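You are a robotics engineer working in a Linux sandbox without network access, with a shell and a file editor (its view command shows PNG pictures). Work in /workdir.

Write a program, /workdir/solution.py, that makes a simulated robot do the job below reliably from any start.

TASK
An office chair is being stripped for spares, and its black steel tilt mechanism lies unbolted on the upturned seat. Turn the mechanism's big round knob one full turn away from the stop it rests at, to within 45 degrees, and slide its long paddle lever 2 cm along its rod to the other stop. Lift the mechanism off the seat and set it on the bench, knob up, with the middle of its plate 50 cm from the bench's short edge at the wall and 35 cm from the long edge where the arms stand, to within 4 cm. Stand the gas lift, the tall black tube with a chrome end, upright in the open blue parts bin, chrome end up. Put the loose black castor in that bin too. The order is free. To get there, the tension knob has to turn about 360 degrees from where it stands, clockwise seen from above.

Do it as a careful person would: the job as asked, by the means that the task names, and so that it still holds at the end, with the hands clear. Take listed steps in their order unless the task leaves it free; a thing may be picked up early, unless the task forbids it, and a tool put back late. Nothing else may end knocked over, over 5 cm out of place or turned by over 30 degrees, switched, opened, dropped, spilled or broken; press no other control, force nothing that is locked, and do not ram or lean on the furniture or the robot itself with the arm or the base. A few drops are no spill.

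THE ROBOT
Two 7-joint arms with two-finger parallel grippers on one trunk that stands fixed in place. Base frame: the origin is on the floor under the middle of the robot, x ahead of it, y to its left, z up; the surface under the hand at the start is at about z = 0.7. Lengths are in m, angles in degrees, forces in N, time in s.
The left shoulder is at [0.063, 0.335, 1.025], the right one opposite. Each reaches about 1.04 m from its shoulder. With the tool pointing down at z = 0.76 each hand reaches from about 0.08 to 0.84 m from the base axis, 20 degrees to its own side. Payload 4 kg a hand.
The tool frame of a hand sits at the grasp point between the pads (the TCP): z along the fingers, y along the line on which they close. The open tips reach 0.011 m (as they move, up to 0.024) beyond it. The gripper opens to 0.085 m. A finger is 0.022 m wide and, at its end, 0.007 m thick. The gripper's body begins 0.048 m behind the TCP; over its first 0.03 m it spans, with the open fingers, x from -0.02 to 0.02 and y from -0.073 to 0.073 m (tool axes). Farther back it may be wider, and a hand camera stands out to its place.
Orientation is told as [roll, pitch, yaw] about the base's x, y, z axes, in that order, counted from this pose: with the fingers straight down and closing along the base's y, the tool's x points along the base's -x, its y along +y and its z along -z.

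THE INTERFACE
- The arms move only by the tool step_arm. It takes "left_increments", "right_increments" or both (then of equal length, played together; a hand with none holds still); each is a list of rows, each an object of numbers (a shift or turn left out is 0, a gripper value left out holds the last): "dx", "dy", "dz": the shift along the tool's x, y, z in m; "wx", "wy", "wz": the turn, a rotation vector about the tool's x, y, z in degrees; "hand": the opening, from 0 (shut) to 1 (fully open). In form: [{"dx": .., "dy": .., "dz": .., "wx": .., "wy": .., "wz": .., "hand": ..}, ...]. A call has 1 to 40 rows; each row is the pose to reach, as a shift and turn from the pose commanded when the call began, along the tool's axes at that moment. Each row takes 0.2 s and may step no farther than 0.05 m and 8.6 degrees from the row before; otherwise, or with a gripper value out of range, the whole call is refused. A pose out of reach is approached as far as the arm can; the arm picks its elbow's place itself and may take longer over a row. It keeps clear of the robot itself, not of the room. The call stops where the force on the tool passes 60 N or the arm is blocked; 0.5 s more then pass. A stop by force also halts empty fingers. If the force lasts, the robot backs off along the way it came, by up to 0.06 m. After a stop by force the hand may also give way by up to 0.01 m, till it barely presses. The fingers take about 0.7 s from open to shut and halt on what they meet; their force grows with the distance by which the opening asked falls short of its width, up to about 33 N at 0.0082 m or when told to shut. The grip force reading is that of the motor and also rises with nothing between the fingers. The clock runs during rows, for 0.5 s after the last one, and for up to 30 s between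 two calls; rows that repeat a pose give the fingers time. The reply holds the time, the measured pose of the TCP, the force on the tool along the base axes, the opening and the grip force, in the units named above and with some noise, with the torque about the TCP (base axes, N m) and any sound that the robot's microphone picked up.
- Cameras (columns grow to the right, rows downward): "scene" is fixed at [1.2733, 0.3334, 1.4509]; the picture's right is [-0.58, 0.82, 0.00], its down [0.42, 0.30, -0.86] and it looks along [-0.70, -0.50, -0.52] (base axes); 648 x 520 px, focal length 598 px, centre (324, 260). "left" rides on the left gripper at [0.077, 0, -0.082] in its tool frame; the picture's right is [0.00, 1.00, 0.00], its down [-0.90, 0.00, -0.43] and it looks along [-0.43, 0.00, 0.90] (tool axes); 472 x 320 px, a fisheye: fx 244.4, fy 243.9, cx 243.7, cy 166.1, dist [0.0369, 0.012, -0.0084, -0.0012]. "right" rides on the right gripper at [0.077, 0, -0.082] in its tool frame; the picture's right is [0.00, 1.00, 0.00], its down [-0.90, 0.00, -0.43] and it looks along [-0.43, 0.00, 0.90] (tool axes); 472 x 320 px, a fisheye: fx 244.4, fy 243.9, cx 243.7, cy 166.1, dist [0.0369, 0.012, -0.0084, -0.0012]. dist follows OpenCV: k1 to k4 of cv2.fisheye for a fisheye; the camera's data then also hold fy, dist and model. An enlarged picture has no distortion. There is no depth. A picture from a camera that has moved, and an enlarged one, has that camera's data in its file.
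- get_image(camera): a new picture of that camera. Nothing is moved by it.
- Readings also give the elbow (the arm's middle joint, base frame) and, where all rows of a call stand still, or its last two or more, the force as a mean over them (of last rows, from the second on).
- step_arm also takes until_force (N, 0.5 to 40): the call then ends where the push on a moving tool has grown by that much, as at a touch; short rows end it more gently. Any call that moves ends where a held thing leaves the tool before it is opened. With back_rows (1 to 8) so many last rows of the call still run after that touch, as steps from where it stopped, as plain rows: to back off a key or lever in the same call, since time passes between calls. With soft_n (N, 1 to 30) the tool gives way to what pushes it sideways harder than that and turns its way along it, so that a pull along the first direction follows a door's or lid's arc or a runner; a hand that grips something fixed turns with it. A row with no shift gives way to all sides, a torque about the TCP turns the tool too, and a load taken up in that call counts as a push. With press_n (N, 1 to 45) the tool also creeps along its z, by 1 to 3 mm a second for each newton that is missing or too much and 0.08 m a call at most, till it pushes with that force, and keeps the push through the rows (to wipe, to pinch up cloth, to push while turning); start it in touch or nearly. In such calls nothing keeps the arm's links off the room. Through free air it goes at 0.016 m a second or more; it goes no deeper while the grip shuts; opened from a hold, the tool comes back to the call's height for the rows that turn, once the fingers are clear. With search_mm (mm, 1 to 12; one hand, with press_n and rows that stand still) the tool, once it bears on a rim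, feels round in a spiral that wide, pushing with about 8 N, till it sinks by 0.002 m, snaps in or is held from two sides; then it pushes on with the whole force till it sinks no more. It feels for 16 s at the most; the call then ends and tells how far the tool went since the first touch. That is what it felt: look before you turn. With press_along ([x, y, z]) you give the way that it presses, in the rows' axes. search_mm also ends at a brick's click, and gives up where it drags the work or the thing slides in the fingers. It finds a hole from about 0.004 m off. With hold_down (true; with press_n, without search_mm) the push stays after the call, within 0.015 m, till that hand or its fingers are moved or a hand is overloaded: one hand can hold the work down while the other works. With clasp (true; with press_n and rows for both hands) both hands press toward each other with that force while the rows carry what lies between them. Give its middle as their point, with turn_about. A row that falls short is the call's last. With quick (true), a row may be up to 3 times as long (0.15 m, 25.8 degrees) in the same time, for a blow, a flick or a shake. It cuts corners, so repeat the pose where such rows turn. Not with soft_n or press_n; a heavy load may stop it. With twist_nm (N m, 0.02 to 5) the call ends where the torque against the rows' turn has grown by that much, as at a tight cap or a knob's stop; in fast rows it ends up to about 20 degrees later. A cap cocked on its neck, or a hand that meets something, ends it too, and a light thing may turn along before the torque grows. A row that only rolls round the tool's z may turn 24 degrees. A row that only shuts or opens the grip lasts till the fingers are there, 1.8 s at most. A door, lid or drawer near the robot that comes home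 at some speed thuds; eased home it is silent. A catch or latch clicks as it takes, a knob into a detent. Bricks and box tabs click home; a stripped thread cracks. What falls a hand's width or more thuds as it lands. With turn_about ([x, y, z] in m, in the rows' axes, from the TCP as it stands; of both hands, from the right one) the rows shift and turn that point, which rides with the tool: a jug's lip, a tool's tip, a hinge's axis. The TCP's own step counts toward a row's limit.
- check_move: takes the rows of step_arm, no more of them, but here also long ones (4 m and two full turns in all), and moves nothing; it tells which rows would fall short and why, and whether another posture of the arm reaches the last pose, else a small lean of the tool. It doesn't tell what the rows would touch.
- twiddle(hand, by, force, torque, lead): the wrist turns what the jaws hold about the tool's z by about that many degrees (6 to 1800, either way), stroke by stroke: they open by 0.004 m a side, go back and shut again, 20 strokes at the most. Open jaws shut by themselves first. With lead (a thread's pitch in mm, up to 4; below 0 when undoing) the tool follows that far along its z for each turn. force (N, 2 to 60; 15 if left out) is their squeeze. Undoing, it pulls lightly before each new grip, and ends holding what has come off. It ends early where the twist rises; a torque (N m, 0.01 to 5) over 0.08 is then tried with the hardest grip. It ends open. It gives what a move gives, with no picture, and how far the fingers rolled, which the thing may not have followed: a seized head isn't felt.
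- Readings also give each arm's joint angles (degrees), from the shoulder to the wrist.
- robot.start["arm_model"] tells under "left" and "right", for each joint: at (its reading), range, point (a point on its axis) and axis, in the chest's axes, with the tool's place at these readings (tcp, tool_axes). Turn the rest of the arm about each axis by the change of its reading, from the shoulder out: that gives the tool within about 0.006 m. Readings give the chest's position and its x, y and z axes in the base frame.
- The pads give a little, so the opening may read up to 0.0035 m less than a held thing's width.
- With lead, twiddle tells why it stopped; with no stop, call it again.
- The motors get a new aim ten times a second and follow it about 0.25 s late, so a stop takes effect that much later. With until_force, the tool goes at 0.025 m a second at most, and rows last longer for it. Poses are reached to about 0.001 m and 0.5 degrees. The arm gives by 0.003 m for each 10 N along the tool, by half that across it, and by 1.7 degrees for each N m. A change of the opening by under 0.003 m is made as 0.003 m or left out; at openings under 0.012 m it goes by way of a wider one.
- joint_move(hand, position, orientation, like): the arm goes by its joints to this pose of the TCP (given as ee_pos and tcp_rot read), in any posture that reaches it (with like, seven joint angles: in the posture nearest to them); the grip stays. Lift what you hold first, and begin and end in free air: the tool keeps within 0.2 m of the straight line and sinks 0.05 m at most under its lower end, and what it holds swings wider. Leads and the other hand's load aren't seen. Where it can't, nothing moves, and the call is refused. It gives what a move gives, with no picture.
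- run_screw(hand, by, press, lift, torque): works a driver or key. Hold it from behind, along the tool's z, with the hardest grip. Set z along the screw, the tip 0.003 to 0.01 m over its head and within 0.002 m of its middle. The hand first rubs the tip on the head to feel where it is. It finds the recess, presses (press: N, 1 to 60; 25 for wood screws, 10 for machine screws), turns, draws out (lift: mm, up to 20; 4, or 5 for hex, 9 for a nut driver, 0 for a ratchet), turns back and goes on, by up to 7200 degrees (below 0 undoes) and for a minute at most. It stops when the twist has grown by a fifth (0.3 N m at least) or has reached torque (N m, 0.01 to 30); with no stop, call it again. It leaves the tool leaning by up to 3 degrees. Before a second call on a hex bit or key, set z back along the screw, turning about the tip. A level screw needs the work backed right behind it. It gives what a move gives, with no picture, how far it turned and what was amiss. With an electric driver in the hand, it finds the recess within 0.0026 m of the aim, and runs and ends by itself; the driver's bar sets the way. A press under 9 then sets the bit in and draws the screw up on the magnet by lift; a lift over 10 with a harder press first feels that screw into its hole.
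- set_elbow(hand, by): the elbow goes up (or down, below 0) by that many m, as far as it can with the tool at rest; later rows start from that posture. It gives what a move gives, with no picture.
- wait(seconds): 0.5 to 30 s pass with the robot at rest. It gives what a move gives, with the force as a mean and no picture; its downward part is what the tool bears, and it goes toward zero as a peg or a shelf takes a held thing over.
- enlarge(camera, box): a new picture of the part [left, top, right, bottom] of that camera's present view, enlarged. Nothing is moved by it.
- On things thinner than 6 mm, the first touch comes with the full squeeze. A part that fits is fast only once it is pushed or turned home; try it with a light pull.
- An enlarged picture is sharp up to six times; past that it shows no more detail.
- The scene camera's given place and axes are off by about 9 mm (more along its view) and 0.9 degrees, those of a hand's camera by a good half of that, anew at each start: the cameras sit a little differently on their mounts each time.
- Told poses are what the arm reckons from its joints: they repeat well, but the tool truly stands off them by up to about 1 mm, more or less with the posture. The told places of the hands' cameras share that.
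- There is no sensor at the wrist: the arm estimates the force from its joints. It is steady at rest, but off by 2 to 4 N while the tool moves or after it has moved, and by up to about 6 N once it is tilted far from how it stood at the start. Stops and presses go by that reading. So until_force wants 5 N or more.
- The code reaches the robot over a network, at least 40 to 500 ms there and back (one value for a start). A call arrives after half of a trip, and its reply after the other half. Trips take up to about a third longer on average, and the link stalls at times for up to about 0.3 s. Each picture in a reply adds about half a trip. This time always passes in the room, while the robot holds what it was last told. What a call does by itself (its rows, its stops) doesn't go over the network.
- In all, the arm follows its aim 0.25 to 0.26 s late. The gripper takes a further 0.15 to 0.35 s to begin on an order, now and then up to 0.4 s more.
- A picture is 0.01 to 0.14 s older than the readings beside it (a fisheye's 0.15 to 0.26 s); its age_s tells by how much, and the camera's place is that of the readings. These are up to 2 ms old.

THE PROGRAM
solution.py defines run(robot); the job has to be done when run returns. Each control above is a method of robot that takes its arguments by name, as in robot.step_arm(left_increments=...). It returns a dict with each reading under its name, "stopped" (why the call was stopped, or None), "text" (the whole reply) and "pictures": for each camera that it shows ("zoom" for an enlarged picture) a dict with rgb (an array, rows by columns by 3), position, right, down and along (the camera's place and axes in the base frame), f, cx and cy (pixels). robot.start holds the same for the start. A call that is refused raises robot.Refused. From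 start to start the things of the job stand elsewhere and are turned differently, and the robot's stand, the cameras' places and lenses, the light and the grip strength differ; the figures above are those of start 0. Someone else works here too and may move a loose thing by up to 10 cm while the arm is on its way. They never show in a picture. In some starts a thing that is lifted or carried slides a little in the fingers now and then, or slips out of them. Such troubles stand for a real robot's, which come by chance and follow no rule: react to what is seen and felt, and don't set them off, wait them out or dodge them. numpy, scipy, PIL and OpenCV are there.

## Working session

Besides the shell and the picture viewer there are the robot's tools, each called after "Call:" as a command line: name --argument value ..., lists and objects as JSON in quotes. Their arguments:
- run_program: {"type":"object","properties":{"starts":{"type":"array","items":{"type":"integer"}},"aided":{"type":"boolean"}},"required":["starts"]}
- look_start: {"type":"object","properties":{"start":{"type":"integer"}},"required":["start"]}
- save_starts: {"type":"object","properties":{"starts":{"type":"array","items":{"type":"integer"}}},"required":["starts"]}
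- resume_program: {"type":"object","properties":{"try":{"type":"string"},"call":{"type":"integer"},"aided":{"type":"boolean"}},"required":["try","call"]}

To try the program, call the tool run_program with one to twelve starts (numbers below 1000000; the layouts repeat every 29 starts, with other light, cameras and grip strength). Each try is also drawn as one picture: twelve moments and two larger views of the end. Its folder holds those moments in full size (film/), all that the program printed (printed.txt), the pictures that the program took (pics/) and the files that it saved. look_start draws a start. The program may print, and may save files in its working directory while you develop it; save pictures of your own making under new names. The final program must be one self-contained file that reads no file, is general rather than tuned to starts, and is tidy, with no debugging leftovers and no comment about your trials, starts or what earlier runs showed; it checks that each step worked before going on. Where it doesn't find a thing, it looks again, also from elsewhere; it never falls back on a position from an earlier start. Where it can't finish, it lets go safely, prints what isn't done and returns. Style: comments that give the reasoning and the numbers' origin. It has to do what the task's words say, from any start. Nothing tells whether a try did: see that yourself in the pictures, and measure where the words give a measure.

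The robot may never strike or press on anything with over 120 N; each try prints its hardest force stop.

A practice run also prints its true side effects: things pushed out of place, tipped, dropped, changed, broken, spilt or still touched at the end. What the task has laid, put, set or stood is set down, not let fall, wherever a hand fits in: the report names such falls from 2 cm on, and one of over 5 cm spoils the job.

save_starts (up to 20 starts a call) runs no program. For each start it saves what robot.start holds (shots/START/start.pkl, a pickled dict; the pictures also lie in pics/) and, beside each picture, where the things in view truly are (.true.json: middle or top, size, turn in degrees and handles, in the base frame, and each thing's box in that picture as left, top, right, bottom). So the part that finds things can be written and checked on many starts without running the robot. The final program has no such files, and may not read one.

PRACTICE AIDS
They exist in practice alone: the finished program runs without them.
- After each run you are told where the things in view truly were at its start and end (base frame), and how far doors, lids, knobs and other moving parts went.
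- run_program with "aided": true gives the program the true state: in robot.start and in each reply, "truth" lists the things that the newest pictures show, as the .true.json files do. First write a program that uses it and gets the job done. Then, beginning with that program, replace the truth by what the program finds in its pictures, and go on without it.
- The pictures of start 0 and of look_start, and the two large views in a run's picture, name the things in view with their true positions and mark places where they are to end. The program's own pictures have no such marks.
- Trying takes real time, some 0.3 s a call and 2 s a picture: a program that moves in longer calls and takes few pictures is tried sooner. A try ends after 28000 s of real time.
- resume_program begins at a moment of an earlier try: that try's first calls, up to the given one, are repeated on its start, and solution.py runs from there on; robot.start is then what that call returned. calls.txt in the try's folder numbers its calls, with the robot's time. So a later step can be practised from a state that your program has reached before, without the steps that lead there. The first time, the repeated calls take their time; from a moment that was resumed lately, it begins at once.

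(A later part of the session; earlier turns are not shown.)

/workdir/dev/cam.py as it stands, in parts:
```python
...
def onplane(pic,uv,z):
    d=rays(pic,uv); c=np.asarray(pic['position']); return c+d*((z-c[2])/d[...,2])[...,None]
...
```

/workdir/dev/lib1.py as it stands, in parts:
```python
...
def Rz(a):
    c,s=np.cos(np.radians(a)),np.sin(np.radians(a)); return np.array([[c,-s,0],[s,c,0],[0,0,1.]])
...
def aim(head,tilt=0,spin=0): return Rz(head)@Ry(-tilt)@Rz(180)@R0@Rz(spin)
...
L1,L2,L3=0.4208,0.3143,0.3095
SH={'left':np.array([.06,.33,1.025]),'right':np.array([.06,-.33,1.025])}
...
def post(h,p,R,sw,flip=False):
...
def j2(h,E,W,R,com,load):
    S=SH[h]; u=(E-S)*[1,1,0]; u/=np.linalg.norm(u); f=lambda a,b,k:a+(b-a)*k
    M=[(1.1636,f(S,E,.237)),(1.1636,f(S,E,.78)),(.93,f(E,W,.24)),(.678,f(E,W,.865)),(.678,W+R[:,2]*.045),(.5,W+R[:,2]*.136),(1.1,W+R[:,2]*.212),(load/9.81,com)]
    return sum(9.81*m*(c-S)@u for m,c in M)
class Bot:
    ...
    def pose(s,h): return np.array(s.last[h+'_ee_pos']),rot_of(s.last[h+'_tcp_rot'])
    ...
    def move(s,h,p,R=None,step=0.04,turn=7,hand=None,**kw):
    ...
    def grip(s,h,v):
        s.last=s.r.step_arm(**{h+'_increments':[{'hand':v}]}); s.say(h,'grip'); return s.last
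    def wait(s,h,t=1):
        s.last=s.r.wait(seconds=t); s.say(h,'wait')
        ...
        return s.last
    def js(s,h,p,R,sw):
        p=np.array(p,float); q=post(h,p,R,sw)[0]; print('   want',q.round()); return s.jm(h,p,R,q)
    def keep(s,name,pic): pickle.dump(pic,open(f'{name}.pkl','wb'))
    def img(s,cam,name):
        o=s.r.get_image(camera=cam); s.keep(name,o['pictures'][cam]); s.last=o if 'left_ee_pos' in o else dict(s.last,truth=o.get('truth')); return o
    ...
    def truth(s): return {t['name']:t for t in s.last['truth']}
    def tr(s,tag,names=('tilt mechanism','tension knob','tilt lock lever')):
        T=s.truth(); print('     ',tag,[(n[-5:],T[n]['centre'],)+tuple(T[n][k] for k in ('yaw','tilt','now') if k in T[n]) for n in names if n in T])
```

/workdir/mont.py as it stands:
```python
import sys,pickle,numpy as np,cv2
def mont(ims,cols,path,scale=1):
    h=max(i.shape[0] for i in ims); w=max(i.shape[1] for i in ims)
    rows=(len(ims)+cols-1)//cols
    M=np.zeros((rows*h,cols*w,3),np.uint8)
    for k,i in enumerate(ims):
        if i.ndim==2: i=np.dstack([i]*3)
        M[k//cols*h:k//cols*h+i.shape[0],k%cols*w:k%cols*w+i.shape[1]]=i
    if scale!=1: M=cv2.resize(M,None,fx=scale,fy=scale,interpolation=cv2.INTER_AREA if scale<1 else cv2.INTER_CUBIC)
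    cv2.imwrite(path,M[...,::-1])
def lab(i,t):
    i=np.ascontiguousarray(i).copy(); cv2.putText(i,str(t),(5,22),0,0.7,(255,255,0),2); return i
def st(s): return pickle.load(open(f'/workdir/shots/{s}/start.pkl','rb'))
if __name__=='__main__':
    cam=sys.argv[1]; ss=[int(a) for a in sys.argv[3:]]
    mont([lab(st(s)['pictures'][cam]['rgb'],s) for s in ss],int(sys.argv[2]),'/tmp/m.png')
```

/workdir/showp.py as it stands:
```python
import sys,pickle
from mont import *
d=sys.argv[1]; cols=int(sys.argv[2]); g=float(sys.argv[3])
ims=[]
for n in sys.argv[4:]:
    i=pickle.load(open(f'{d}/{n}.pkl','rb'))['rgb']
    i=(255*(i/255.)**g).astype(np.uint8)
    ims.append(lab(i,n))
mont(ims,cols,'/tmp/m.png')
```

```bash
cd /workdir; sed -i 's/def js(s,h,p,R,sw):/def js(s,h,p,R,sw,flip=False):/; s/q=post(h,p,R,sw)\[0\]/q=post(h,p,R,sw,flip)[0]/' dev/lib1.py
cat > dev/e5.py <<'E'
def run(robot):
    b=Bot(robot); h='right'
    T=b.truth(); m=np.array(T['tilt mechanism']['centre']); k=np.array(T['tension knob']['centre'])
    b.js('left',[0.35,0.55,1.15],aim(40),0)
    H=-17; R=aim(H,75)
    g=np.array([k[0],k[1],0.824])-R[:,2]*0.002
    pre=g-R[:,2]*0.05+[0,0,0.03]
    b.js(h,[0.62,m[1],1.2],aim(0,45),20)
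    b.js(h,pre+[0,0,0.18],aim(H,80),60,True)
    b.js(h,pre,R,100,True)
    b.move(h,g,R,step=0.01); print(b.last['right_elbow'])
    b.img(h,'a3'); b.img('scene','s3')
    b.grip(h,0); b.tr('gripped'); b.wait(h)
    for dz in [0.02,0.04,0.08]:
        b.move(h,g+[0,0,dz],R,step=0.004); b.wait(h); b.tr(dz)
        p,Rm=b.pose(h); print('   j2',j2(h,np.array(b.last['right_elbow']),p-Rm[:,2]*L3,Rm,p+[-.015,-.05,0],14))
        if b.last['right_grip_width']<0.02: return
    b.img(h,'a4'); b.img('scene','s4')
    d=g-SH[h]; r0=np.hypot(d[0],d[1]); a0=np.degrees(np.arctan2(d[1],d[0]))
    for i in range(1,9):
        f=i/8; a=a0+(50-a0)*f; r=r0+(0.84-r0)*min(1,f*1.5)
        p=SH[h]*[1,1,0]+Rz(a)@[r,0,0]+[0,0,g[2]+0.08]
        R=aim(H+f*25,75)
        b.js(h,p,R,100*(1-f)**0.7,True); b.tr(i)
        p,Rm=b.pose(h); print('   j2',j2(h,np.array(b.last['right_elbow']),p-Rm[:,2]*L3,Rm,p+Rz(25*f)@[-.015,-.05,0],14))
        if b.last['right_grip_width']<0.02: return
    b.wait(h,5); b.tr('5s'); b.img(h,'a5'); b.img('scene','s5')
    b.move(h,p*[1,1,0]+[0,0,0.795],step=0.015); b.wait(h); b.tr('low')
    b.move(h,p*[1,1,0]+[0,0,0.755],step=0.003,until_force=8); b.wait(h); b.tr('down')
    b.grip(h,1); b.tr('open')
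    p,R=b.cmd[h]; b.move(h,p-R[:,2]*0.03+[0,0,0.08]); b.tr('end')
    b.move(h,p-R[:,2]*0.03+[0,0,0.3])
    b.js(h,[0.5,-0.2,1.25],aim(0,45),0); b.img('scene','s6')
E
cat dev/lib1.py dev/e5.py > solution.py
cat > pr.sh <<'E'
#!/bin/bash
cut -c1-${W:-215} $(ls -d /workdir/runs/* | tail -${1:-1} | head -1)/printed.txt
E
chmod +x pr.sh
```

```text
(no output)
```

Call:
run_program --starts '[2]' --aided true

```text
start 2: the program crashed; ended at 61 s after 20 calls; force stops 0; side effects: tension knob is still touched; picture: runs/008_start2/film.png
truly, at the start (base frame, m): tension knob middle [0.924, -0.122, 0.823], turned to 0.0 degrees (shut 0.0, open 720.0); tilt lock lever middle [0.726, -0.212, 0.776], slid to 0.0 (shut 0.0, open 0.02); tilt mechanism middle [0.924, -0.177, 0.792], turned -90.0 degrees; assembly bench top [0.688, 0.2, 0.7], turned -90.0 degrees; spare gas lift middle [0.574, -0.327, 0.872], turned -57.0 degrees; blue parts bin middle [0.438, -0.141, 0.762], turned -118.0 degrees; spare castor middle [0.456, 0.153, 0.727], turned -90.0 degrees; valve button of the spare gas lift middle [0.574, -0.327, 1.049], slid to -0.0 (shut 0.0, open 0.003)
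truly, at the end (base frame, m): tension knob middle [0.864, 0.006, 0.9], turned to 0.8 degrees (shut 0.0, open 720.0); tilt lock lever middle [0.676, -0.102, 0.846], slid to 0.0 (shut 0.0, open 0.02); tilt mechanism middle [0.87, -0.046, 0.864], turned -84.0 degrees; assembly bench top [0.688, 0.2, 0.7], turned -90.0 degrees; spare gas lift middle [0.574, -0.327, 0.872], turned -57.0 degrees; blue parts bin middle [0.438, -0.141, 0.762], turned -118.0 degrees; spare castor middle [0.456, 0.153, 0.727], turned -90.0 degrees; plate screw middle [0.94, -0.052, 0.75], turned -62.0 degrees; chair seat middle [0.932, -0.191, 0.728], turned -62.0 degrees; plate screw middle [1.036, -0.233, 0.75], turned -62.0 degrees; plate screw middle [0.911, -0.3, 0.75], turned -62.0 degrees; armrest screw middle [0.801, -0.319, 0.75], turned -62.0 degrees; spare castor wheel middle [0.488, 0.15, 0.727], turned to 0.0 degrees (shut 0.0, open 360.0); corner screw middle [0.868, -0.418, 0.75], turned -62.0 degrees
truly, parts that move: tension knob turns from 0 (shut) to 720 (open) degrees: 0 at the start, 0 to 0.8 on the way, 0.8 at the end; tilt lock lever slides from 0 (shut) to 20 (open) mm: 0 at the start, 0 to 0 on the way, 0 at the end; valve button of the spare gas lift slides from 0 (shut) to 3 (open) mm: -0 at the start, -0 to -0 on the way, -0 at the end; spare castor wheel turns from 0 (shut) to 360 (open) degrees: 0 at the start, 0 to 0 on the way, 0 at the end
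7], 0.6), ('lever', [0.72, -0.219, 0.801], 0.0)]
   j2 36.268438749814514
move 54.1 r [0.9161, -0.1303, 0.8517] [13.6, 72.5, 176.1] F [0.9, -0.4, -14.2] T [0.68, 0.0, -0.1] w 0.0568 37.2 q [52, 100, 97, 58, 113, -22, 147] stopped in row 10 (right hand): the arm was blocked; the commanded pose is now the measured one
wait 55.7 r [0.9161, -0.1306, 0.8519] [13.8, 72.6, 176.4] F [1.8, -0.7, -12.0] T [0.7, 0.36, -0.07] w 0.0568 37.6 q [52, 100, 97, 58, 113, -22, 147] 
      0.08 [('anism', [0.916, -0.185, 0.815], -90.0, 2), (' knob', [0.918, -0.131, 0.847], 0.8), ('lever', [0.717, -0.22, 0.809], -0.0)]
   j2 36.05151632400408
   want [ 57.  94.  90.  58. 131. -18. 134.]
jm 58.1 r [0.8944, -0.056, 0.9036] [0.6, 74.7, 166.5] F [0.1, -0.7, -12.4] T [0.53, 0.05, -0.17] w 0.0568 38.6 q [58, 92, 89, 59, 133, -19, 134] 
      1 [('anism', [0.899, -0.108, 0.864], -87.0, 5), (' knob', [0.896, -0.056, 0.899], 0.8), ('lever', [0.702, -0.152, 0.846], 0.0)]
   j2 35.98370717523549
   want [ 62.  90.  81.  59. 156. -16. 116.]
jm 60.9 r [0.8619, 0.0057, 0.9044] [0.5, 74.6, 169.8] F [-1.4, 0.8, -14.5] T [0.44, -0.07, -0.17] w 0.0568 38.1 q [64, 88, 81, 60, 154, -16, 120] 
      2 [('anism', [0.87, -0.046, 0.864], -84.0, 5), (' knob', [0.864, 0.006, 0.9], 0.8), ('lever', [0.676, -0.102, 0.847], 0.0)]
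   j2 35.552488619121945
   want [  67.   86.   72.   60. -176.  -16.   94.]
Traceback (most recent call last):
  File "solution.py", line 95, in run
    b.js(h,p,R,100*(1-f)**0.7,True); b.tr(i)
    ~~~~^^^^^^^^^^^^^^^^^^^^^^^^^^^
  File "solution.py", line 63, in js
    p=np.array(p,float); q=post(h,p,R,sw,flip)[0]; print('   want',q.round()); return s.jm(h,p,R,q)
                                                                                      ~~~~^^^^^^^^^
  File "solution.py", line 59, in jm
    s.last=s.r.joint_move(hand=h,position=[float(x) for x in p],orientation=[float(x) for x in rpy_of(R)],**kw); s.say(h,'jm')
           ~~~~~~~~~~~~~~^^^^^^^^^^^^^^^^^^^^^^^^^^^^^^^^^^^^^^^^^^^^^^^^^^^^^^^^^^^^^^^^^^^^^^^^^^^^^^^^^^^^^^
Refused: it found no way there; nothing moved
```

```bash
cd /workdir; ./pr.sh | grep -v want | head -n -8
```

```text
jm 8.0 l [0.3495, 0.5502, 1.1496] [0.0, -0.1, -139.8] F [0.6, 0.8, -0.1] T [-0.13, -0.05, -0.08] w 0.0852 0.1 q [-34, 7, 4, 80, 0, 93, -2] 
jm 16.4 r [0.62, -0.1773, 1.2003] [0.2, 44.9, -179.5] F [-1.0, -1.0, 1.3] T [-0.13, 0.21, -0.02] w 0.0852 0.1 q [75, 12, 65, 87, -1, 44, -14] 
jm 24.0 r [0.8753, -0.1071, 1.0476] [0.0, 80.0, 162.9] F [0.7, -1.7, -0.2] T [0.01, 0.2, 0.16] w 0.0852 0.1 q [57, 67, 64, 69, -135, -15, 73] 
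jm 37.1 r [0.8758, -0.1069, 0.8678] [0.1, 75.0, 163.0] F [0.4, -0.4, -0.4] T [0.02, 0.11, -0.09] w 0.0852 0.0 q [60, 99, 95, 68, 111, -19, 148] 
move 39.1 r [0.9222, -0.1211, 0.8248] [0.2, 75.0, 163.1] F [-0.3, -0.8, 1.8] T [-0.05, 0.21, 0.01] w 0.0852 0.0 q [51, 105, 102, 55, 114, -22, 134] 
[0.3219, -0.022, 0.9071]
grip 41.9 r [0.922, -0.1202, 0.8249] [-0.1, 75.0, 162.8] F [-0.7, -0.3, 4.2] T [-0.06, 0.34, 0.14] w 0.0572 39.1 q [51, 105, 102, 55, 114, -22, 134] 
      gripped [('anism', [0.924, -0.177, 0.792], -90.0, 1), (' knob', [0.924, -0.122, 0.823], 0.4), ('lever', [0.726, -0.212, 0.776], 0.0)]
wait 43.6 r [0.9221, -0.1202, 0.8249] [-0.1, 75.0, 162.9] F [-0.4, 0.2, 4.7] T [-0.07, 0.34, 0.17] w 0.0572 39.1 q [51, 105, 102, 55, 114, -22, 134] 
move 45.4 r [0.9203, -0.1249, 0.8274] [-1.5, 74.2, 161.4] F [-0.3, -1.6, -12.8] T [0.78, 0.06, 0.11] w 0.0572 38.5 q [52, 104, 100, 56, 113, -21, 138] 
wait 47.1 r [0.9206, -0.1244, 0.8286] [-1.4, 74.3, 161.5] F [-1.5, -1.8, -14.3] T [0.57, -0.12, 0.08] w 0.0572 38.4 q [52, 104, 100, 56, 113, -21, 137] 
      0.02 [('anism', [0.922, -0.18, 0.795], -90.0, 1), (' knob', [0.922, -0.126, 0.826], 0.6), ('lever', [0.723, -0.215, 0.782], 0.0)]
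   j2 36.438824303579345
move 49.2 r [0.9188, -0.125, 0.8389] [4.8, 74.1, 167.4] F [0.2, 1.1, -13.3] T [0.45, -0.17, -0.31] w 0.0572 38.5 q [52, 103, 101, 57, 112, -22, 140] 
wait 50.9 r [0.9187, -0.1259, 0.8392] [6.9, 74.0, 169.8] F [-0.4, -0.1, -14.2] T [0.47, -0.02, -0.08] w 0.0572 38.6 q [52, 103, 100, 57, 112, -22, 142] 
      0.04 [('anism', [0.919, -0.183, 0.807], -90.0, 2), (' knob', [0.92, -0.127, 0.837], 0.6), ('lever', [0.72, -0.219, 0.801], 0.0)]
   j2 36.268438749814514
move 54.1 r [0.9161, -0.1303, 0.8517] [13.6, 72.5, 176.1] F [0.9, -0.4, -14.2] T [0.68, 0.0, -0.1] w 0.0568 37.2 q [52, 100, 97, 58, 113, -22, 147] stopped in row 10 (right hand): the arm was blocked; the commanded 
wait 55.7 r [0.9161, -0.1306, 0.8519] [13.8, 72.6, 176.4] F [1.8, -0.7, -12.0] T [0.7, 0.36, -0.07] w 0.0568 37.6 q [52, 100, 97, 58, 113, -22, 147] 
      0.08 [('anism', [0.916, -0.185, 0.815], -90.0, 2), (' knob', [0.918, -0.131, 0.847], 0.8), ('lever', [0.717, -0.22, 0.809], -0.0)]
   j2 36.05151632400408
jm 58.1 r [0.8944, -0.056, 0.9036] [0.6, 74.7, 166.5] F [0.1, -0.7, -12.4] T [0.53, 0.05, -0.17] w 0.0568 38.6 q [58, 92, 89, 59, 133, -19, 134] 
      1 [('anism', [0.899, -0.108, 0.864], -87.0, 5), (' knob', [0.896, -0.056, 0.899], 0.8), ('lever', [0.702, -0.152, 0.846], 0.0)]
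   j2 35.98370717523549
jm 60.9 r [0.8619, 0.0057, 0.9044] [0.5, 74.6, 169.8] F [-1.4, 0.8, -14.5] T [0.44, -0.07, -0.17] w 0.0568 38.1 q [64, 88, 81, 60, 154, -16, 120] 
      2 [('anism', [0.87, -0.046, 0.864], -84.0, 5), (' knob', [0.864, 0.006, 0.9], 0.8), ('lever', [0.676, -0.102, 0.847], 0.0)]
   j2 35.552488619121945
Traceback (most recent call last):
  File "solution.py", line 95, in run
    b.js(h,p,R,100*(1-f)**0.7,True); b.tr(i)
    ~~~~^^^^^^^^^^^^^^^^^^^^^^^^^^^
  File "solution.py", line 63, in js
  File "solution.py", line 59, in jm
```

```bash
cd /workdir
cat > /tmp/a.py <<'E'
import sys; sys.path.insert(0,'/workdir/dev')
from lib1 import *
h='right'
for m in [(0.924,-0.177),(0.924,-0.227),(0.874,-0.127)]:
  com=np.array([m[0]-0.015,m[1]+0.005,0.78]); print(m)
  for name,off,z,heads in [('knob',0.055,0.822,[-25,-17,-10,-3]),('sock',-0.037,0.81,[-5,0,5,10,20])]:
    for tilt in [55,65,75,85,90]:
      line=''
      for head in heads:
        R=aim(head,tilt); g=np.array([m[0],m[1]+off,z])-R[:,2]*0.006
        o=[(j2(h,c[1],c[2],R,com,14),sw,c[1],c[0]) for sw in range(0,150,5) for c in [post(h,g,R,sw)] if c]
        if o:
            b=min(o,key=lambda x:x[0]); line+=f' h{head}:{b[0]:.1f}({b[1]},z{b[2][2]:.2f},q6 {b[3][5]:.0f})'
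      print(name,tilt,line)
E
python3 /tmp/a.py; python3 showp.py runs/008_start2 3 0.7 a3 s3 s4
```

```text
(0.924, -0.177)
knob 55  h-25:40.4(90,z1.01,q6 45) h-17:39.0(90,z1.01,q6 36) h-10:38.2(90,z1.01,q6 33) h-3:37.8(90,z1.01,q6 35)
knob 65  h-25:39.0(95,z0.97,q6 37) h-17:37.4(95,z0.97,q6 26) h-10:36.6(95,z0.97,q6 23) h-3:36.2(100,z0.95,q6 29)
knob 75  h-25:38.1(100,z0.93,q6 32) h-17:36.4(100,z0.93,q6 17) h-10:35.5(100,z0.92,q6 12) h-3:35.1(105,z0.90,q6 20)
knob 85  h-25:38.0(105,z0.89,q6 34) h-17:36.0(105,z0.88,q6 16) h-10:35.0(105,z0.88,q6 2) h-3:34.5(110,z0.86,q6 11)
knob 90  h-25:38.2(105,z0.88,q6 37) h-17:36.1(105,z0.87,q6 19) h-10:35.0(110,z0.85,q6 6) h-3:34.5(110,z0.84,q6 10)
sock 55  h-5:37.3(95,z0.99,q6 40) h0:37.4(95,z0.99,q6 44) h5:37.6(95,z0.99,q6 49) h10:38.0(95,z0.99,q6 53) h20:38.9(95,z0.99,q6 62)
sock 65  h-5:35.8(100,z0.94,q6 33) h0:35.9(100,z0.94,q6 39) h5:36.2(100,z0.94,q6 45) h10:36.7(100,z0.94,q6 51) h20:37.8(105,z0.92,q6 63)
sock 75  h-5:34.7(105,z0.89,q6 26) h0:34.8(110,z0.87,q6 34) h5:35.2(110,z0.87,q6 41) h10:35.6(110,z0.87,q6 48) h20:37.0(110,z0.87,q6 61)
sock 85  h-5:34.0(110,z0.84,q6 20) h0:34.2(115,z0.82,q6 27) h5:34.5(115,z0.82,q6 35) h10:35.0(115,z0.82,q6 43) h20:36.5(115,z0.83,q6 57)
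sock 90  h-5:34.0(115,z0.81,q6 16) h0:34.1(115,z0.81,q6 25) h5:34.4(115,z0.81,q6 33) h10:34.9(115,z0.81,q6 41) h20:36.4(120,z0.80,q6 53)
(0.924, -0.227)
knob 55  h-25:38.8(90,z1.01,q6 40) h-17:37.7(90,z1.01,q6 34) h-10:37.2(90,z1.01,q6 34) h-3:37.0(95,z1.00,q6 40)
knob 65  h-25:37.3(95,z0.97,q6 30) h-17:36.1(95,z0.97,q6 23) h-10:35.5(100,z0.95,q6 27) h-3:35.4(100,z0.95,q6 33)
knob 75  h-25:36.4(100,z0.93,q6 24) h-17:35.0(100,z0.92,q6 13) h-10:34.4(105,z0.90,q6 17) h-3:34.2(105,z0.90,q6 25)
knob 85  h-25:36.1(105,z0.89,q6 24) h-17:34.6(105,z0.88,q6 8) h-10:33.8(110,z0.86,q6 6) h-3:33.6(110,z0.85,q6 18)
knob 90  h-25:36.3(105,z0.87,q6 27) h-17:34.6(110,z0.85,q6 11) h-10:33.8(110,z0.84,q6 5) h-3:33.6(110,z0.84,q6 17)
sock 55  h-5:36.9(95,z0.99,q6 43) h0:37.1(95,z0.99,q6 48) h5:37.4(95,z0.99,q6 52) h10:37.9(95,z0.99,q6 57) h20:38.9(95,z0.99,q6 66)
sock 65  h-5:35.4(100,z0.94,q6 38) h0:35.7(100,z0.94,q6 44) h5:36.1(100,z0.94,q6 50) h10:36.6(105,z0.92,q6 57) h20:37.9(105,z0.92,q6 67)
sock 75  h-5:34.3(110,z0.87,q6 33) h0:34.6(110,z0.87,q6 40) h5:35.1(110,z0.87,q6 47) h10:35.6(110,z0.87,q6 54) h20:37.1(110,z0.87,q6 65)
sock 85  h-5:33.6(115,z0.82,q6 25) h0:33.9(115,z0.82,q6 33) h5:34.4(115,z0.82,q6 41) h10:35.0(115,z0.82,q6 49) h20:36.6(120,z0.81,q6 60)
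sock 90  h-5:33.5(115,z0.81,q6 23) h0:33.8(115,z0.81,q6 31) h5:34.3(120,z0.79,q6 37) h10:34.9(120,z0.79,q6 45) h20:36.5(120,z0.80,q6 58)
(0.874, -0.127)
knob 55  h-25:38.0(90,z1.01,q6 45) h-17:36.5(90,z1.01,q6 37) h-10:35.7(90,z1.01,q6 34) h-3:35.2(95,z0.99,q6 38)
knob 65  h-25:36.7(95,z0.97,q6 38) h-17:35.0(95,z0.97,q6 27) h-10:34.1(100,z0.95,q6 26) h-3:33.6(100,z0.95,q6 29)
knob 75  h-25:35.9(100,z0.93,q6 35) h-17:34.0(100,z0.92,q6 20) h-10:33.0(105,z0.90,q6 16) h-3:32.4(105,z0.90,q6 19)
knob 85  h-25:35.7(105,z0.89,q6 36) h-17:33.7(105,z0.88,q6 19) h-10:32.5(110,z0.86,q6 7) h-3:31.8(110,z0.85,q6 9)
knob 90  h-25:35.9(105,z0.88,q6 39) h-17:33.7(110,z0.85,q6 22) h-10:32.5(110,z0.84,q6 8) h-3:31.7(110,z0.84,q6 7)
sock 55  h-5:34.4(95,z0.99,q6 40) h0:34.4(95,z0.98,q6 45) h5:34.6(95,z0.98,q6 49) h10:35.0(95,z0.98,q6 54) h20:35.9(95,z0.98,q6 65)
sock 65  h-5:32.8(100,z0.93,q6 33) h0:32.9(105,z0.91,q6 41) h5:33.2(105,z0.91,q6 47) h10:33.6(105,z0.91,q6 54) h20:34.7(105,z0.91,q6 65)
sock 75  h-5:31.6(110,z0.86,q6 27) h0:31.7(110,z0.86,q6 34) h5:32.0(110,z0.86,q6 41) h10:32.4(110,z0.86,q6 49) h20:33.7(115,z0.84,q6 62)
sock 85  h-5:30.8(115,z0.82,q6 18) h0:30.9(115,z0.81,q6 26) h5:31.1(115,z0.81,q6 34) h10:31.6(120,z0.79,q6 41) h20:33.0(120,z0.80,q6 56)
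sock 90  h-5:30.7(115,z0.80,q6 14) h0:30.7(120,z0.79,q6 21) h5:30.9(120,z0.78,q6 30) h10:31.4(120,z0.78,q6 38) h20:32.8(120,z0.78,q6 54)
```

View /tmp/m.png

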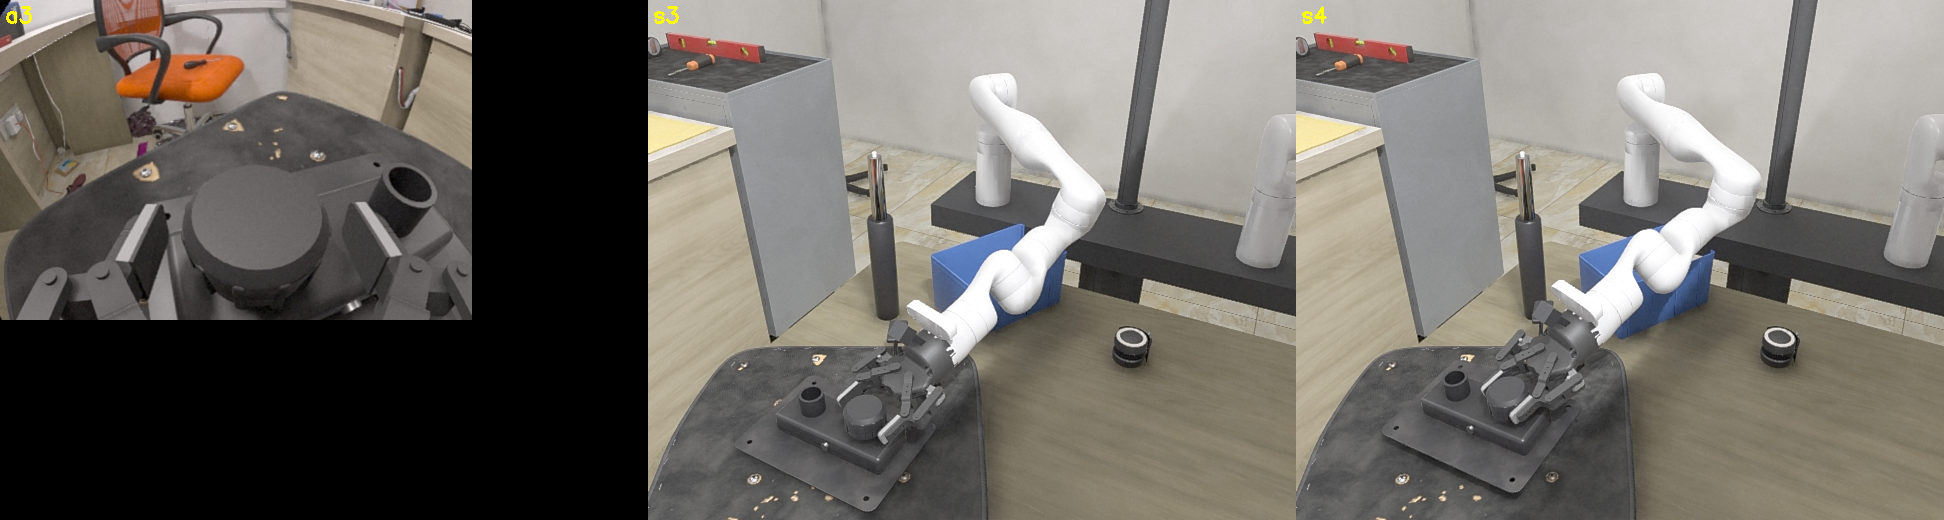

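```bash
mkdir -p /workdir/parts; cd /workdir; cat > /tmp/a.py <<'E'
import sys; sys.path.insert(0,'/workdir/dev'); sys.path.insert(0,'/workdir')
from cam import *; from mont import st
np.set_printoptions(precision=3,suppress=True)
print(onplane(st(0)['pictures']['scene'],[[540,252],[399,232],[333,235],[362,205]],0.74))
print(onplane(st(4)['pictures']['scene'],[[1668-1296,178],[1549-1296,193],[1793-1296,200],[1494-1296,213],[1851-1296,218]],0.74))
print(onplane(st(7)['pictures']['scene'],[[1029-648,693-520],[899-648,708-520],[1157-648,735-520],[1212-648,765-520]],0.74))
E
python3 /tmp/a.py
cat > parts/p1_geom.py <<'E'
"""Strip an office chair for spares with two arms.

Order of work: castor into the bin, tilt mechanism onto the bench, lever, knob, gas lift into
the bin.  The gas lift goes last because, once it stands in the bin, it is in the way of the
hand that brings the castor and of the arm that swings the mechanism across.

Lengths are in m, angles in degrees, forces in N; places are in the robot's base frame.
"""
from collections import namedtuple

import cv2
import numpy as np
from scipy import ndimage, optimize
from scipy.spatial.transform import Rotation


class Trouble(Exception):
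    """A step did not work; the caller looks again and has another go."""


# ------------------------------------------------------------------------------- geometry

UP = np.array([0.0, 0.0, 1.0])
TOOL_AT_ZERO = np.diag([-1.0, 1.0, -1.0])      # the tool's axes at roll = pitch = yaw = 0


def plane_turn(angle, i, j):
    """Rotation matrices (any leading shape) that turn axis i toward axis j."""
    a = np.radians(np.asarray(angle, float))
    R = np.zeros(a.shape + (3, 3)) + np.eye(3)
    R[..., i, i] = R[..., j, j] = np.cos(a)
    R[..., j, i] = np.sin(a)
    R[..., i, j] = -np.sin(a)
    return R


def rot_z(angle):
    return plane_turn(angle, 0, 1)


def rot_y(angle):
    return plane_turn(angle, 2, 0)


def wrap(angle, period=360.0):
    return (angle + period / 2) % period - period / 2


def bearing(v):
    v = np.asarray(v)
    return np.degrees(np.arctan2(v[..., 1], v[..., 0]))


def toward(angle):
    return rot_z(angle)[..., 0]


def unit(v):
    return v / np.linalg.norm(v, axis=-1, keepdims=True)


def apart(a, b):
    """Distance between two places, seen from above."""
    return np.hypot(a[0] - b[0], a[1] - b[1])


def at_height(p, z):
    return np.array([p[0], p[1], z])


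def aim(heading, tilt=0.0):
    """Tool axes with the fingers leaning `tilt` from straight down toward `heading`.

    The jaws close level and across the heading; the camera is on the heading's side, which is
    on top when the tool leans.
    """
    return rot_z(heading) @ rot_y(-tilt) @ rot_z(180) @ TOOL_AT_ZERO


class Pose(namedtuple("Pose", "p R")):
    """A place with axes."""

    def __call__(self, local):
        return np.asarray(local, float) @ self.R.T + self.p

    def local(self, points):
        return (np.asarray(points, float) - self.p) @ self.R

    def shifted(self, by):
        return Pose(self.p + by, self.R)

    def nudged(self, step):
        """Shifted by step[:3] and turned by the rotation vector step[3:] (base axes, rad)."""
        return Pose(self.p + step[:3], Rotation.from_rotvec(step[3:]).as_matrix() @ self.R)

    @property
    def yaw(self):
        return bearing(self.R[:, 0])

    @property
    def tilt(self):
        return np.degrees(np.arccos(np.clip(self.R[2, 2], -1, 1)))


def level(p, yaw=0.0):
    return Pose(np.asarray(p, float), rot_z(yaw))


class Block(namedtuple("Block", "pose half top")):
    """An obstacle: an upright box of half-sizes `half` that reaches up to the height `top`."""

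    def distance(self, points):
        aside = np.abs(self.pose.local(points)[..., :2]) - self.half
        out = np.concatenate([aside, points[..., 2:] - self.top], axis=-1)
        return np.linalg.norm(np.maximum(out, 0), axis=-1) + np.minimum(out.max(-1), 0)
E
cat > parts/p3_arm.py <<'E'


# ------------------------------------------------------------------------------- the arms

UPPER_ARM, FOREARM, HAND = 0.4208, 0.3143, 0.3095     # joint 2 - joint 4 - joint 6 - TCP (arm_model)
JOINT_SIGNS = {"left": np.array([-1, 1, 1, 1, 1, 1, 1]), "right": np.array([1, 1, -1, 1, -1, 1, -1])}
FULL_OPENING = 0.085

# The arm's own masses (kg) and where they sit: shares of the upper arm, of the forearm and of
# the hand.  They are the data sheet's for this make of arm and gripper.
LINK_MASSES = np.array([[1.164, 0.24, 0, 0], [1.164, 0.78, 0, 0], [0.93, 1, 0.24, 0],
                        [0.678, 1, 0.87, 0], [0.678, 1, 1, 0.15], [0.5, 1, 1, 0.44],
                        [1.1, 1, 1, 0.69]])
# Joint 2 is rated 39 N m, of which these masses and a load may take 36 before it stalls.  The
# 4 kg payload therefore holds near the body only: at arm's length 1.4 kg is all it bears.
SHOULDER_STALL = 36.2

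# Balls (x, y, z, radius in tool axes) that cover wrist, gripper, fingers and cameras.
HAND_BALLS = np.array([[0, 0, -0.31, 0.055], [0, 0, -0.25, 0.05], [0, 0, -0.19, 0.045],
                       [0, 0, -0.14, 0.045], [0, 0, -0.095, 0.04], [0.045, 0, -0.15, 0.035],
                       [0.077, 0, -0.085, 0.022], [0, 0.055, -0.07, 0.022], [0, -0.055, -0.07, 0.022],
                       [0, 0.052, -0.03, 0.018], [0, -0.052, -0.03, 0.018],
                       [0, 0.046, 0.0, 0.014], [0, -0.046, 0.0, 0.014]])
LINK_RADIUS = 0.052
LEAST_ROOM = 0.012          # arm poses and found places are each good to some 5 mm

Load = namedtuple("Load", "weight centre balls")       # what a hand carries, in tool axes
NO_LOAD = Load(0.0, np.zeros(3), np.zeros((0, 4)))


class Link:
    """The connection to the robot; it keeps the newest readings."""

    def __init__(self, robot):
        self.robot = robot
        self.readings = dict(robot.start)

    def call(self, control, **arguments):
        try:
            reply = getattr(self.robot, control)(**arguments)
        except self.robot.Refused as refusal:
            raise Trouble(f"{control} was refused: {refusal}") from refusal
        self.readings.update(reply)
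        return reply


class Arm:
    """One arm: its readings, its moves and a model to plan its postures with.

    `obstacles` is a function that gives the Blocks to keep clear of.
    """

    def __init__(self, link, side, obstacles):
        self.link, self.side, self.obstacles = link, side, obstacles
        model = link.readings["arm_model"][side]
        first, second = np.array(model["point"][:2]) + link.readings["chest position"]
        self.shoulder = at_height(first, second[2])
        self.limits = np.array(model["range"]) + [6, -6]      # spare for the model's error
        self.signs = JOINT_SIGNS[side]
        self.other = None
        self.target = self.pose         # rows count from the commanded pose, not the measured
        self.load = NO_LOAD

    def reading(self, name):
        return np.array(self.link.readings[f"{self.side}_{name}"], float)

    @property
    def pose(self):
        turn = Rotation.from_euler("xyz", self.reading("tcp_rot"), degrees=True)
        return Pose(self.reading("ee_pos"), turn.as_matrix() @ TOOL_AT_ZERO)

    @property
    def joints(self):
        return self.reading("joint angles")

    @property
    def opening(self):
        return float(self.reading("grip_width"))

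    # -- the model: a ball joint at shoulder and wrist (true to about 0.012 m at the elbow)

    def chain(self, q):
        """Upper arm, forearm and hand as vectors (n, 3, 3), and the tool's axes, for joints q."""
        a = (np.atleast_2d(q) * self.signs).T
        upper = rot_z(a[0]) @ rot_y(a[1])
        fore = upper @ rot_z(a[2]) @ rot_y(a[3])
        tool = fore @ rot_z(a[4]) @ rot_y(a[5]) @ rot_z(a[6] + 180)
        return np.stack([UPPER_ARM * upper[..., 2], FOREARM * fore[..., 2], HAND * tool[..., 2]], 1), tool

    def postures(self, pose):
        """All joint angles that give this pose, with the elbow swung round in steps of 7.5."""
        span = pose.p - HAND * pose.R[:, 2] - self.shoulder
        length = np.linalg.norm(span)
        if not 0.25 < length < UPPER_ARM + FOREARM - 0.008:
            return np.zeros((0, 7))
        axis = span / length
        along = (UPPER_ARM ** 2 - FOREARM ** 2 + length ** 2) / (2 * length)
        above = unit(UP - axis[2] * axis)
        swing = np.radians(np.arange(-120, 121, 7.5))[:, None]
        elbow = along * axis + np.sqrt(UPPER_ARM ** 2 - along ** 2) * (
            np.cos(swing) * above + np.sin(swing) * np.cross(above, axis))
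        frame, angles = np.eye(3), []
        for direction in (unit(elbow), unit(span - elbow), pose.R[:, 2] + 0 * elbow):
            seen = (direction[:, None] @ frame)[:, 0]
            angles += [bearing(seen), np.degrees(np.arccos(np.clip(seen[:, 2], -1, 1)))]
            frame = frame @ rot_z(angles[-2]) @ rot_y(angles[-1])
        q = np.stack(angles + [bearing(-pose.R[:, 0] @ frame)], 1)
        # Shoulder and wrist can each bend the other way, with their neighbours turned half round.
        q = np.vstack([q, q * [1, -1, 1, 1, 1, 1, 1] + [180, 0, 180, 0, 0, 0, 0]])
        q = np.vstack([q, q * [1, 1, 1, 1, 1, -1, 1] + [0, 0, 0, 0, 180, 0, 180]])
        q = wrap(q * self.signs)
        return q[((q > self.limits[:, 0]) & (q < self.limits[:, 1])).all(1)]

    def balls(self, q, load):
        """Centres (n, k, 3) and radii (k) of the balls that cover the arm and its load."""
        links, tool = self.chain(q)
        shares = [[s, 0, 0] for s in np.linspace(0.15, 1, 8)] + [[1, s, 0] for s in np.linspace(0.15, 0.85, 5)]
        hand = np.vstack([HAND_BALLS, load.balls])
        tips = links.sum(1)[:, None] + hand[:, :3] @ tool.transpose(0, 2, 1)
        centres = self.shoulder + np.concatenate([np.array(shares) @ links, tips], 1)
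        return centres, np.r_[np.full(len(shares), LINK_RADIUS), hand[:, 3]]

    def room(self, q, load):
        """The least gap between arm or load and the obstacles or the other arm."""
        centres, radii = self.balls(q, load)
        gap = np.min([block.distance(centres) for block in self.obstacles()], 0)
        others, other_radii = self.other.balls(self.other.joints, self.other.load)
        between = np.linalg.norm(centres[:, :, None] - others[0], axis=-1) - other_radii
        # The robot refuses moves that bring its arms close, hence 0.03 m more between them.
        return (np.minimum(gap, between.min(-1) - 0.03) - radii).min(1)

    def shoulder_torque(self, q, load):
        """Gravity's torque on joint 2.  It falls when the elbow swings sideways, since only the
        reach in the upper arm's own direction counts; joint 3 takes the rest."""
        links, tool = self.chain(q)
        moment = 9.81 * (LINK_MASSES[:, 0] @ LINK_MASSES[:, 1:]) @ links
        moment = moment + load.weight * (links.sum(1) + tool @ load.centre)
        return np.abs((moment * toward(np.atleast_2d(q)[:, 0] * self.signs[0])).sum(1))

    def strain(self, q, load):
        """How bad each posture is: near obstacles, heavy on joint 2 or low at the elbow."""
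        room, torque = self.room(q, load), self.shoulder_torque(q, load)
        elbow = self.chain(q)[0][:, 0, 2]
        cost = (np.maximum(0.06 - room, 0) / 0.02) ** 2 + np.maximum(torque - 32, 0) ** 2 - 3 * elbow
        return np.where((room > LEAST_ROOM) & (torque < SHOULDER_STALL + 1), cost, np.inf)

    def route(self, poses, loads):
        """The best chain of postures through closely spaced poses, or None."""
        stages, total = [], None
        for pose, load in zip(poses, loads):
            q = self.postures(pose)
            cost = self.strain(q, load) if len(q) else np.zeros(0)
            q, cost, origin = q[np.isfinite(cost)], cost[np.isfinite(cost)], None
            if len(q) and stages:
                jump = np.abs(q[:, None] - stages[-1][0])
                ways = total + np.where(jump.max(-1) < 45, ((jump / 25) ** 2).sum(-1), np.inf)
                origin, cost = ways.argmin(1), cost + ways.min(1)
            if not np.isfinite(cost).any():
                return None
            stages.append((q, origin))
            total = cost
        index, found = total.argmin(), []
        for q, origin in reversed(stages):
            found.append(q[index])
            index = None if origin is None else origin[index]
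        return found[::-1]

    def clear_between(self, first, last):
        """For pairs of postures: whether the arm is free while all joints run evenly between."""
        first, last = np.broadcast_arrays(np.atleast_2d(first), np.atleast_2d(last))
        share = np.linspace(0, 1, 17)[:, None, None]
        q = (first + share * (last - first)).reshape(-1, 7)
        room = self.room(q, self.load).reshape(17, -1)
        tool = self.chain(q)[0].sum(1).reshape(17, -1, 3)
        # Past 0.2 m of stray or 0.05 m of sag joint_move would pick some other way, unchecked.
        stray = np.linalg.norm(tool - tool[0] - share * (tool[-1] - tool[0]), axis=-1).max(0)
        sag = np.minimum(tool[0, :, 2], tool[-1, :, 2]) - tool[..., 2].min(0)
        wanted = np.minimum(0.03, np.minimum(room[0], room[-1]) - 0.003)
        return (room.min(0) > wanted) & (stray < 0.15) & (sag < 0.035)

    # -- moves

    def finish(self, reply, target):
        """Note what is commanded now; True if the move ran to its end."""
        reached = not reply["stopped"] and np.linalg.norm(self.pose.p - target.p) < 0.025
        self.target = target if reached else self.pose
        return reached

    def swing(self, pose, q):
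        """Go by the joints to a pose, in the posture q."""
        angles = Rotation.from_matrix(pose.R @ TOOL_AT_ZERO).as_euler("xyz", degrees=True)
        reply = self.link.call("joint_move", hand=self.side, position=pose.p.tolist(),
                               orientation=angles.tolist(), like=np.asarray(q).tolist())
        if not self.finish(reply, pose):
            raise Trouble(f"the {self.side} arm stopped short: {reply['stopped']}")

    def easiest(self, pose, count):
        """The few postures for a pose that are least strained and nearest to the present one."""
        q = self.postures(pose)
        if not len(q):
            return q
        cost = self.strain(q, self.load) + (((q - self.joints) / 90) ** 2).sum(1)
        return q[[i for i in np.argsort(cost)[:count] if np.isfinite(cost[i])]]

    def can_reach(self, pose):
        return len(self.easiest(pose, 1)) > 0

    def travel(self, pose, posture=None):
        """Go through free air to a pose: directly, or else by way of a higher one."""
        goals = self.easiest(pose, 8) if posture is None else np.atleast_2d(posture)
        if not len(goals):
            raise Trouble(f"the {self.side} arm has no free posture for {pose.p.round(2)}")
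        direct = self.clear_between(self.joints, goals)
        if direct.any():
            return self.swing(pose, goals[direct.argmax()])
        here = self.target
        for height in (max(here.p[2], pose.p[2]) + 0.05, 1.15, 1.25):
            for share, R in ((0, here.R), (1, pose.R), (0.5, here.R), (0.5, pose.R)):
                via = Pose(at_height(here.p + share * (pose.p - here.p), height), R)
                middles = self.easiest(via, 20)
                if len(middles):
                    middles = middles[self.clear_between(self.joints, middles)]
                for goal in goals[:3] if len(middles) else []:
                    onward = self.clear_between(middles, goal)
                    if onward.any():
                        self.swing(via, middles[onward.argmax()])
                        return self.swing(pose, goal)
        raise Trouble(f"the {self.side} arm finds no free way to {pose.p.round(2)}")

    def line(self, pose, step=0.03, turn=6.0, **options):
        """Go straight to a pose, by so much a row; False if the move was stopped."""
        while True:
            start = self.target
            whole = np.r_[start.local(pose.p), Rotation.from_matrix(start.R.T @ pose.R).as_rotvec(degrees=True)]
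            count = max(1, int(np.ceil(max(np.linalg.norm(whole[:3]) / step, np.linalg.norm(whole[3:]) / turn))))
            rows = np.outer(np.arange(1, min(count, 40) + 1) / count, whole)      # 40 rows a call
            reply = self.link.call("step_arm", **options, **{
                f"{self.side}_increments": [dict(zip(("dx", "dy", "dz", "wx", "wy", "wz"), row))
                                            for row in rows.tolist()]})
            end = Pose(start(rows[-1, :3]), start.R @ Rotation.from_rotvec(rows[-1, 3:], degrees=True).as_matrix())
            if not self.finish(reply, end):
                return False
            if count <= 40:
                return True

    def go(self, pose, **options):
        """Like line, for a move that nothing should stop."""
        if not self.line(pose, **options):
            raise Trouble(f"the {self.side} arm stopped short: {self.link.readings['stopped']}")

    def grip(self, opening):
        rows = [{"hand": min(1.0, opening / FULL_OPENING)}]
        self.finish(self.link.call("step_arm", **{f"{self.side}_increments": rows}), self.target)

    def force(self):
        """The force on the tool, as a mean at rest."""
        self.link.call("wait", seconds=0.6)
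        return self.reading("contact_force")
E
```

```text
[[-0.017  0.044  0.74 ]
 [ 0.089 -0.276  0.74 ]
 [ 0.197 -0.402  0.74 ]
 [ 0.011 -0.434  0.74 ]]
[[-0.038 -0.016  0.74 ]
 [ 0.082 -0.336  0.74 ]
 [ 0.071  0.315  0.74 ]
 [ 0.203 -0.455  0.74 ]
 [ 0.157  0.443  0.74 ]]
[[-0.043 -0.007  0.74 ]
 [ 0.089 -0.329  0.74 ]
 [ 0.083  0.326  0.74 ]
 [ 0.178  0.452  0.74 ]]
```

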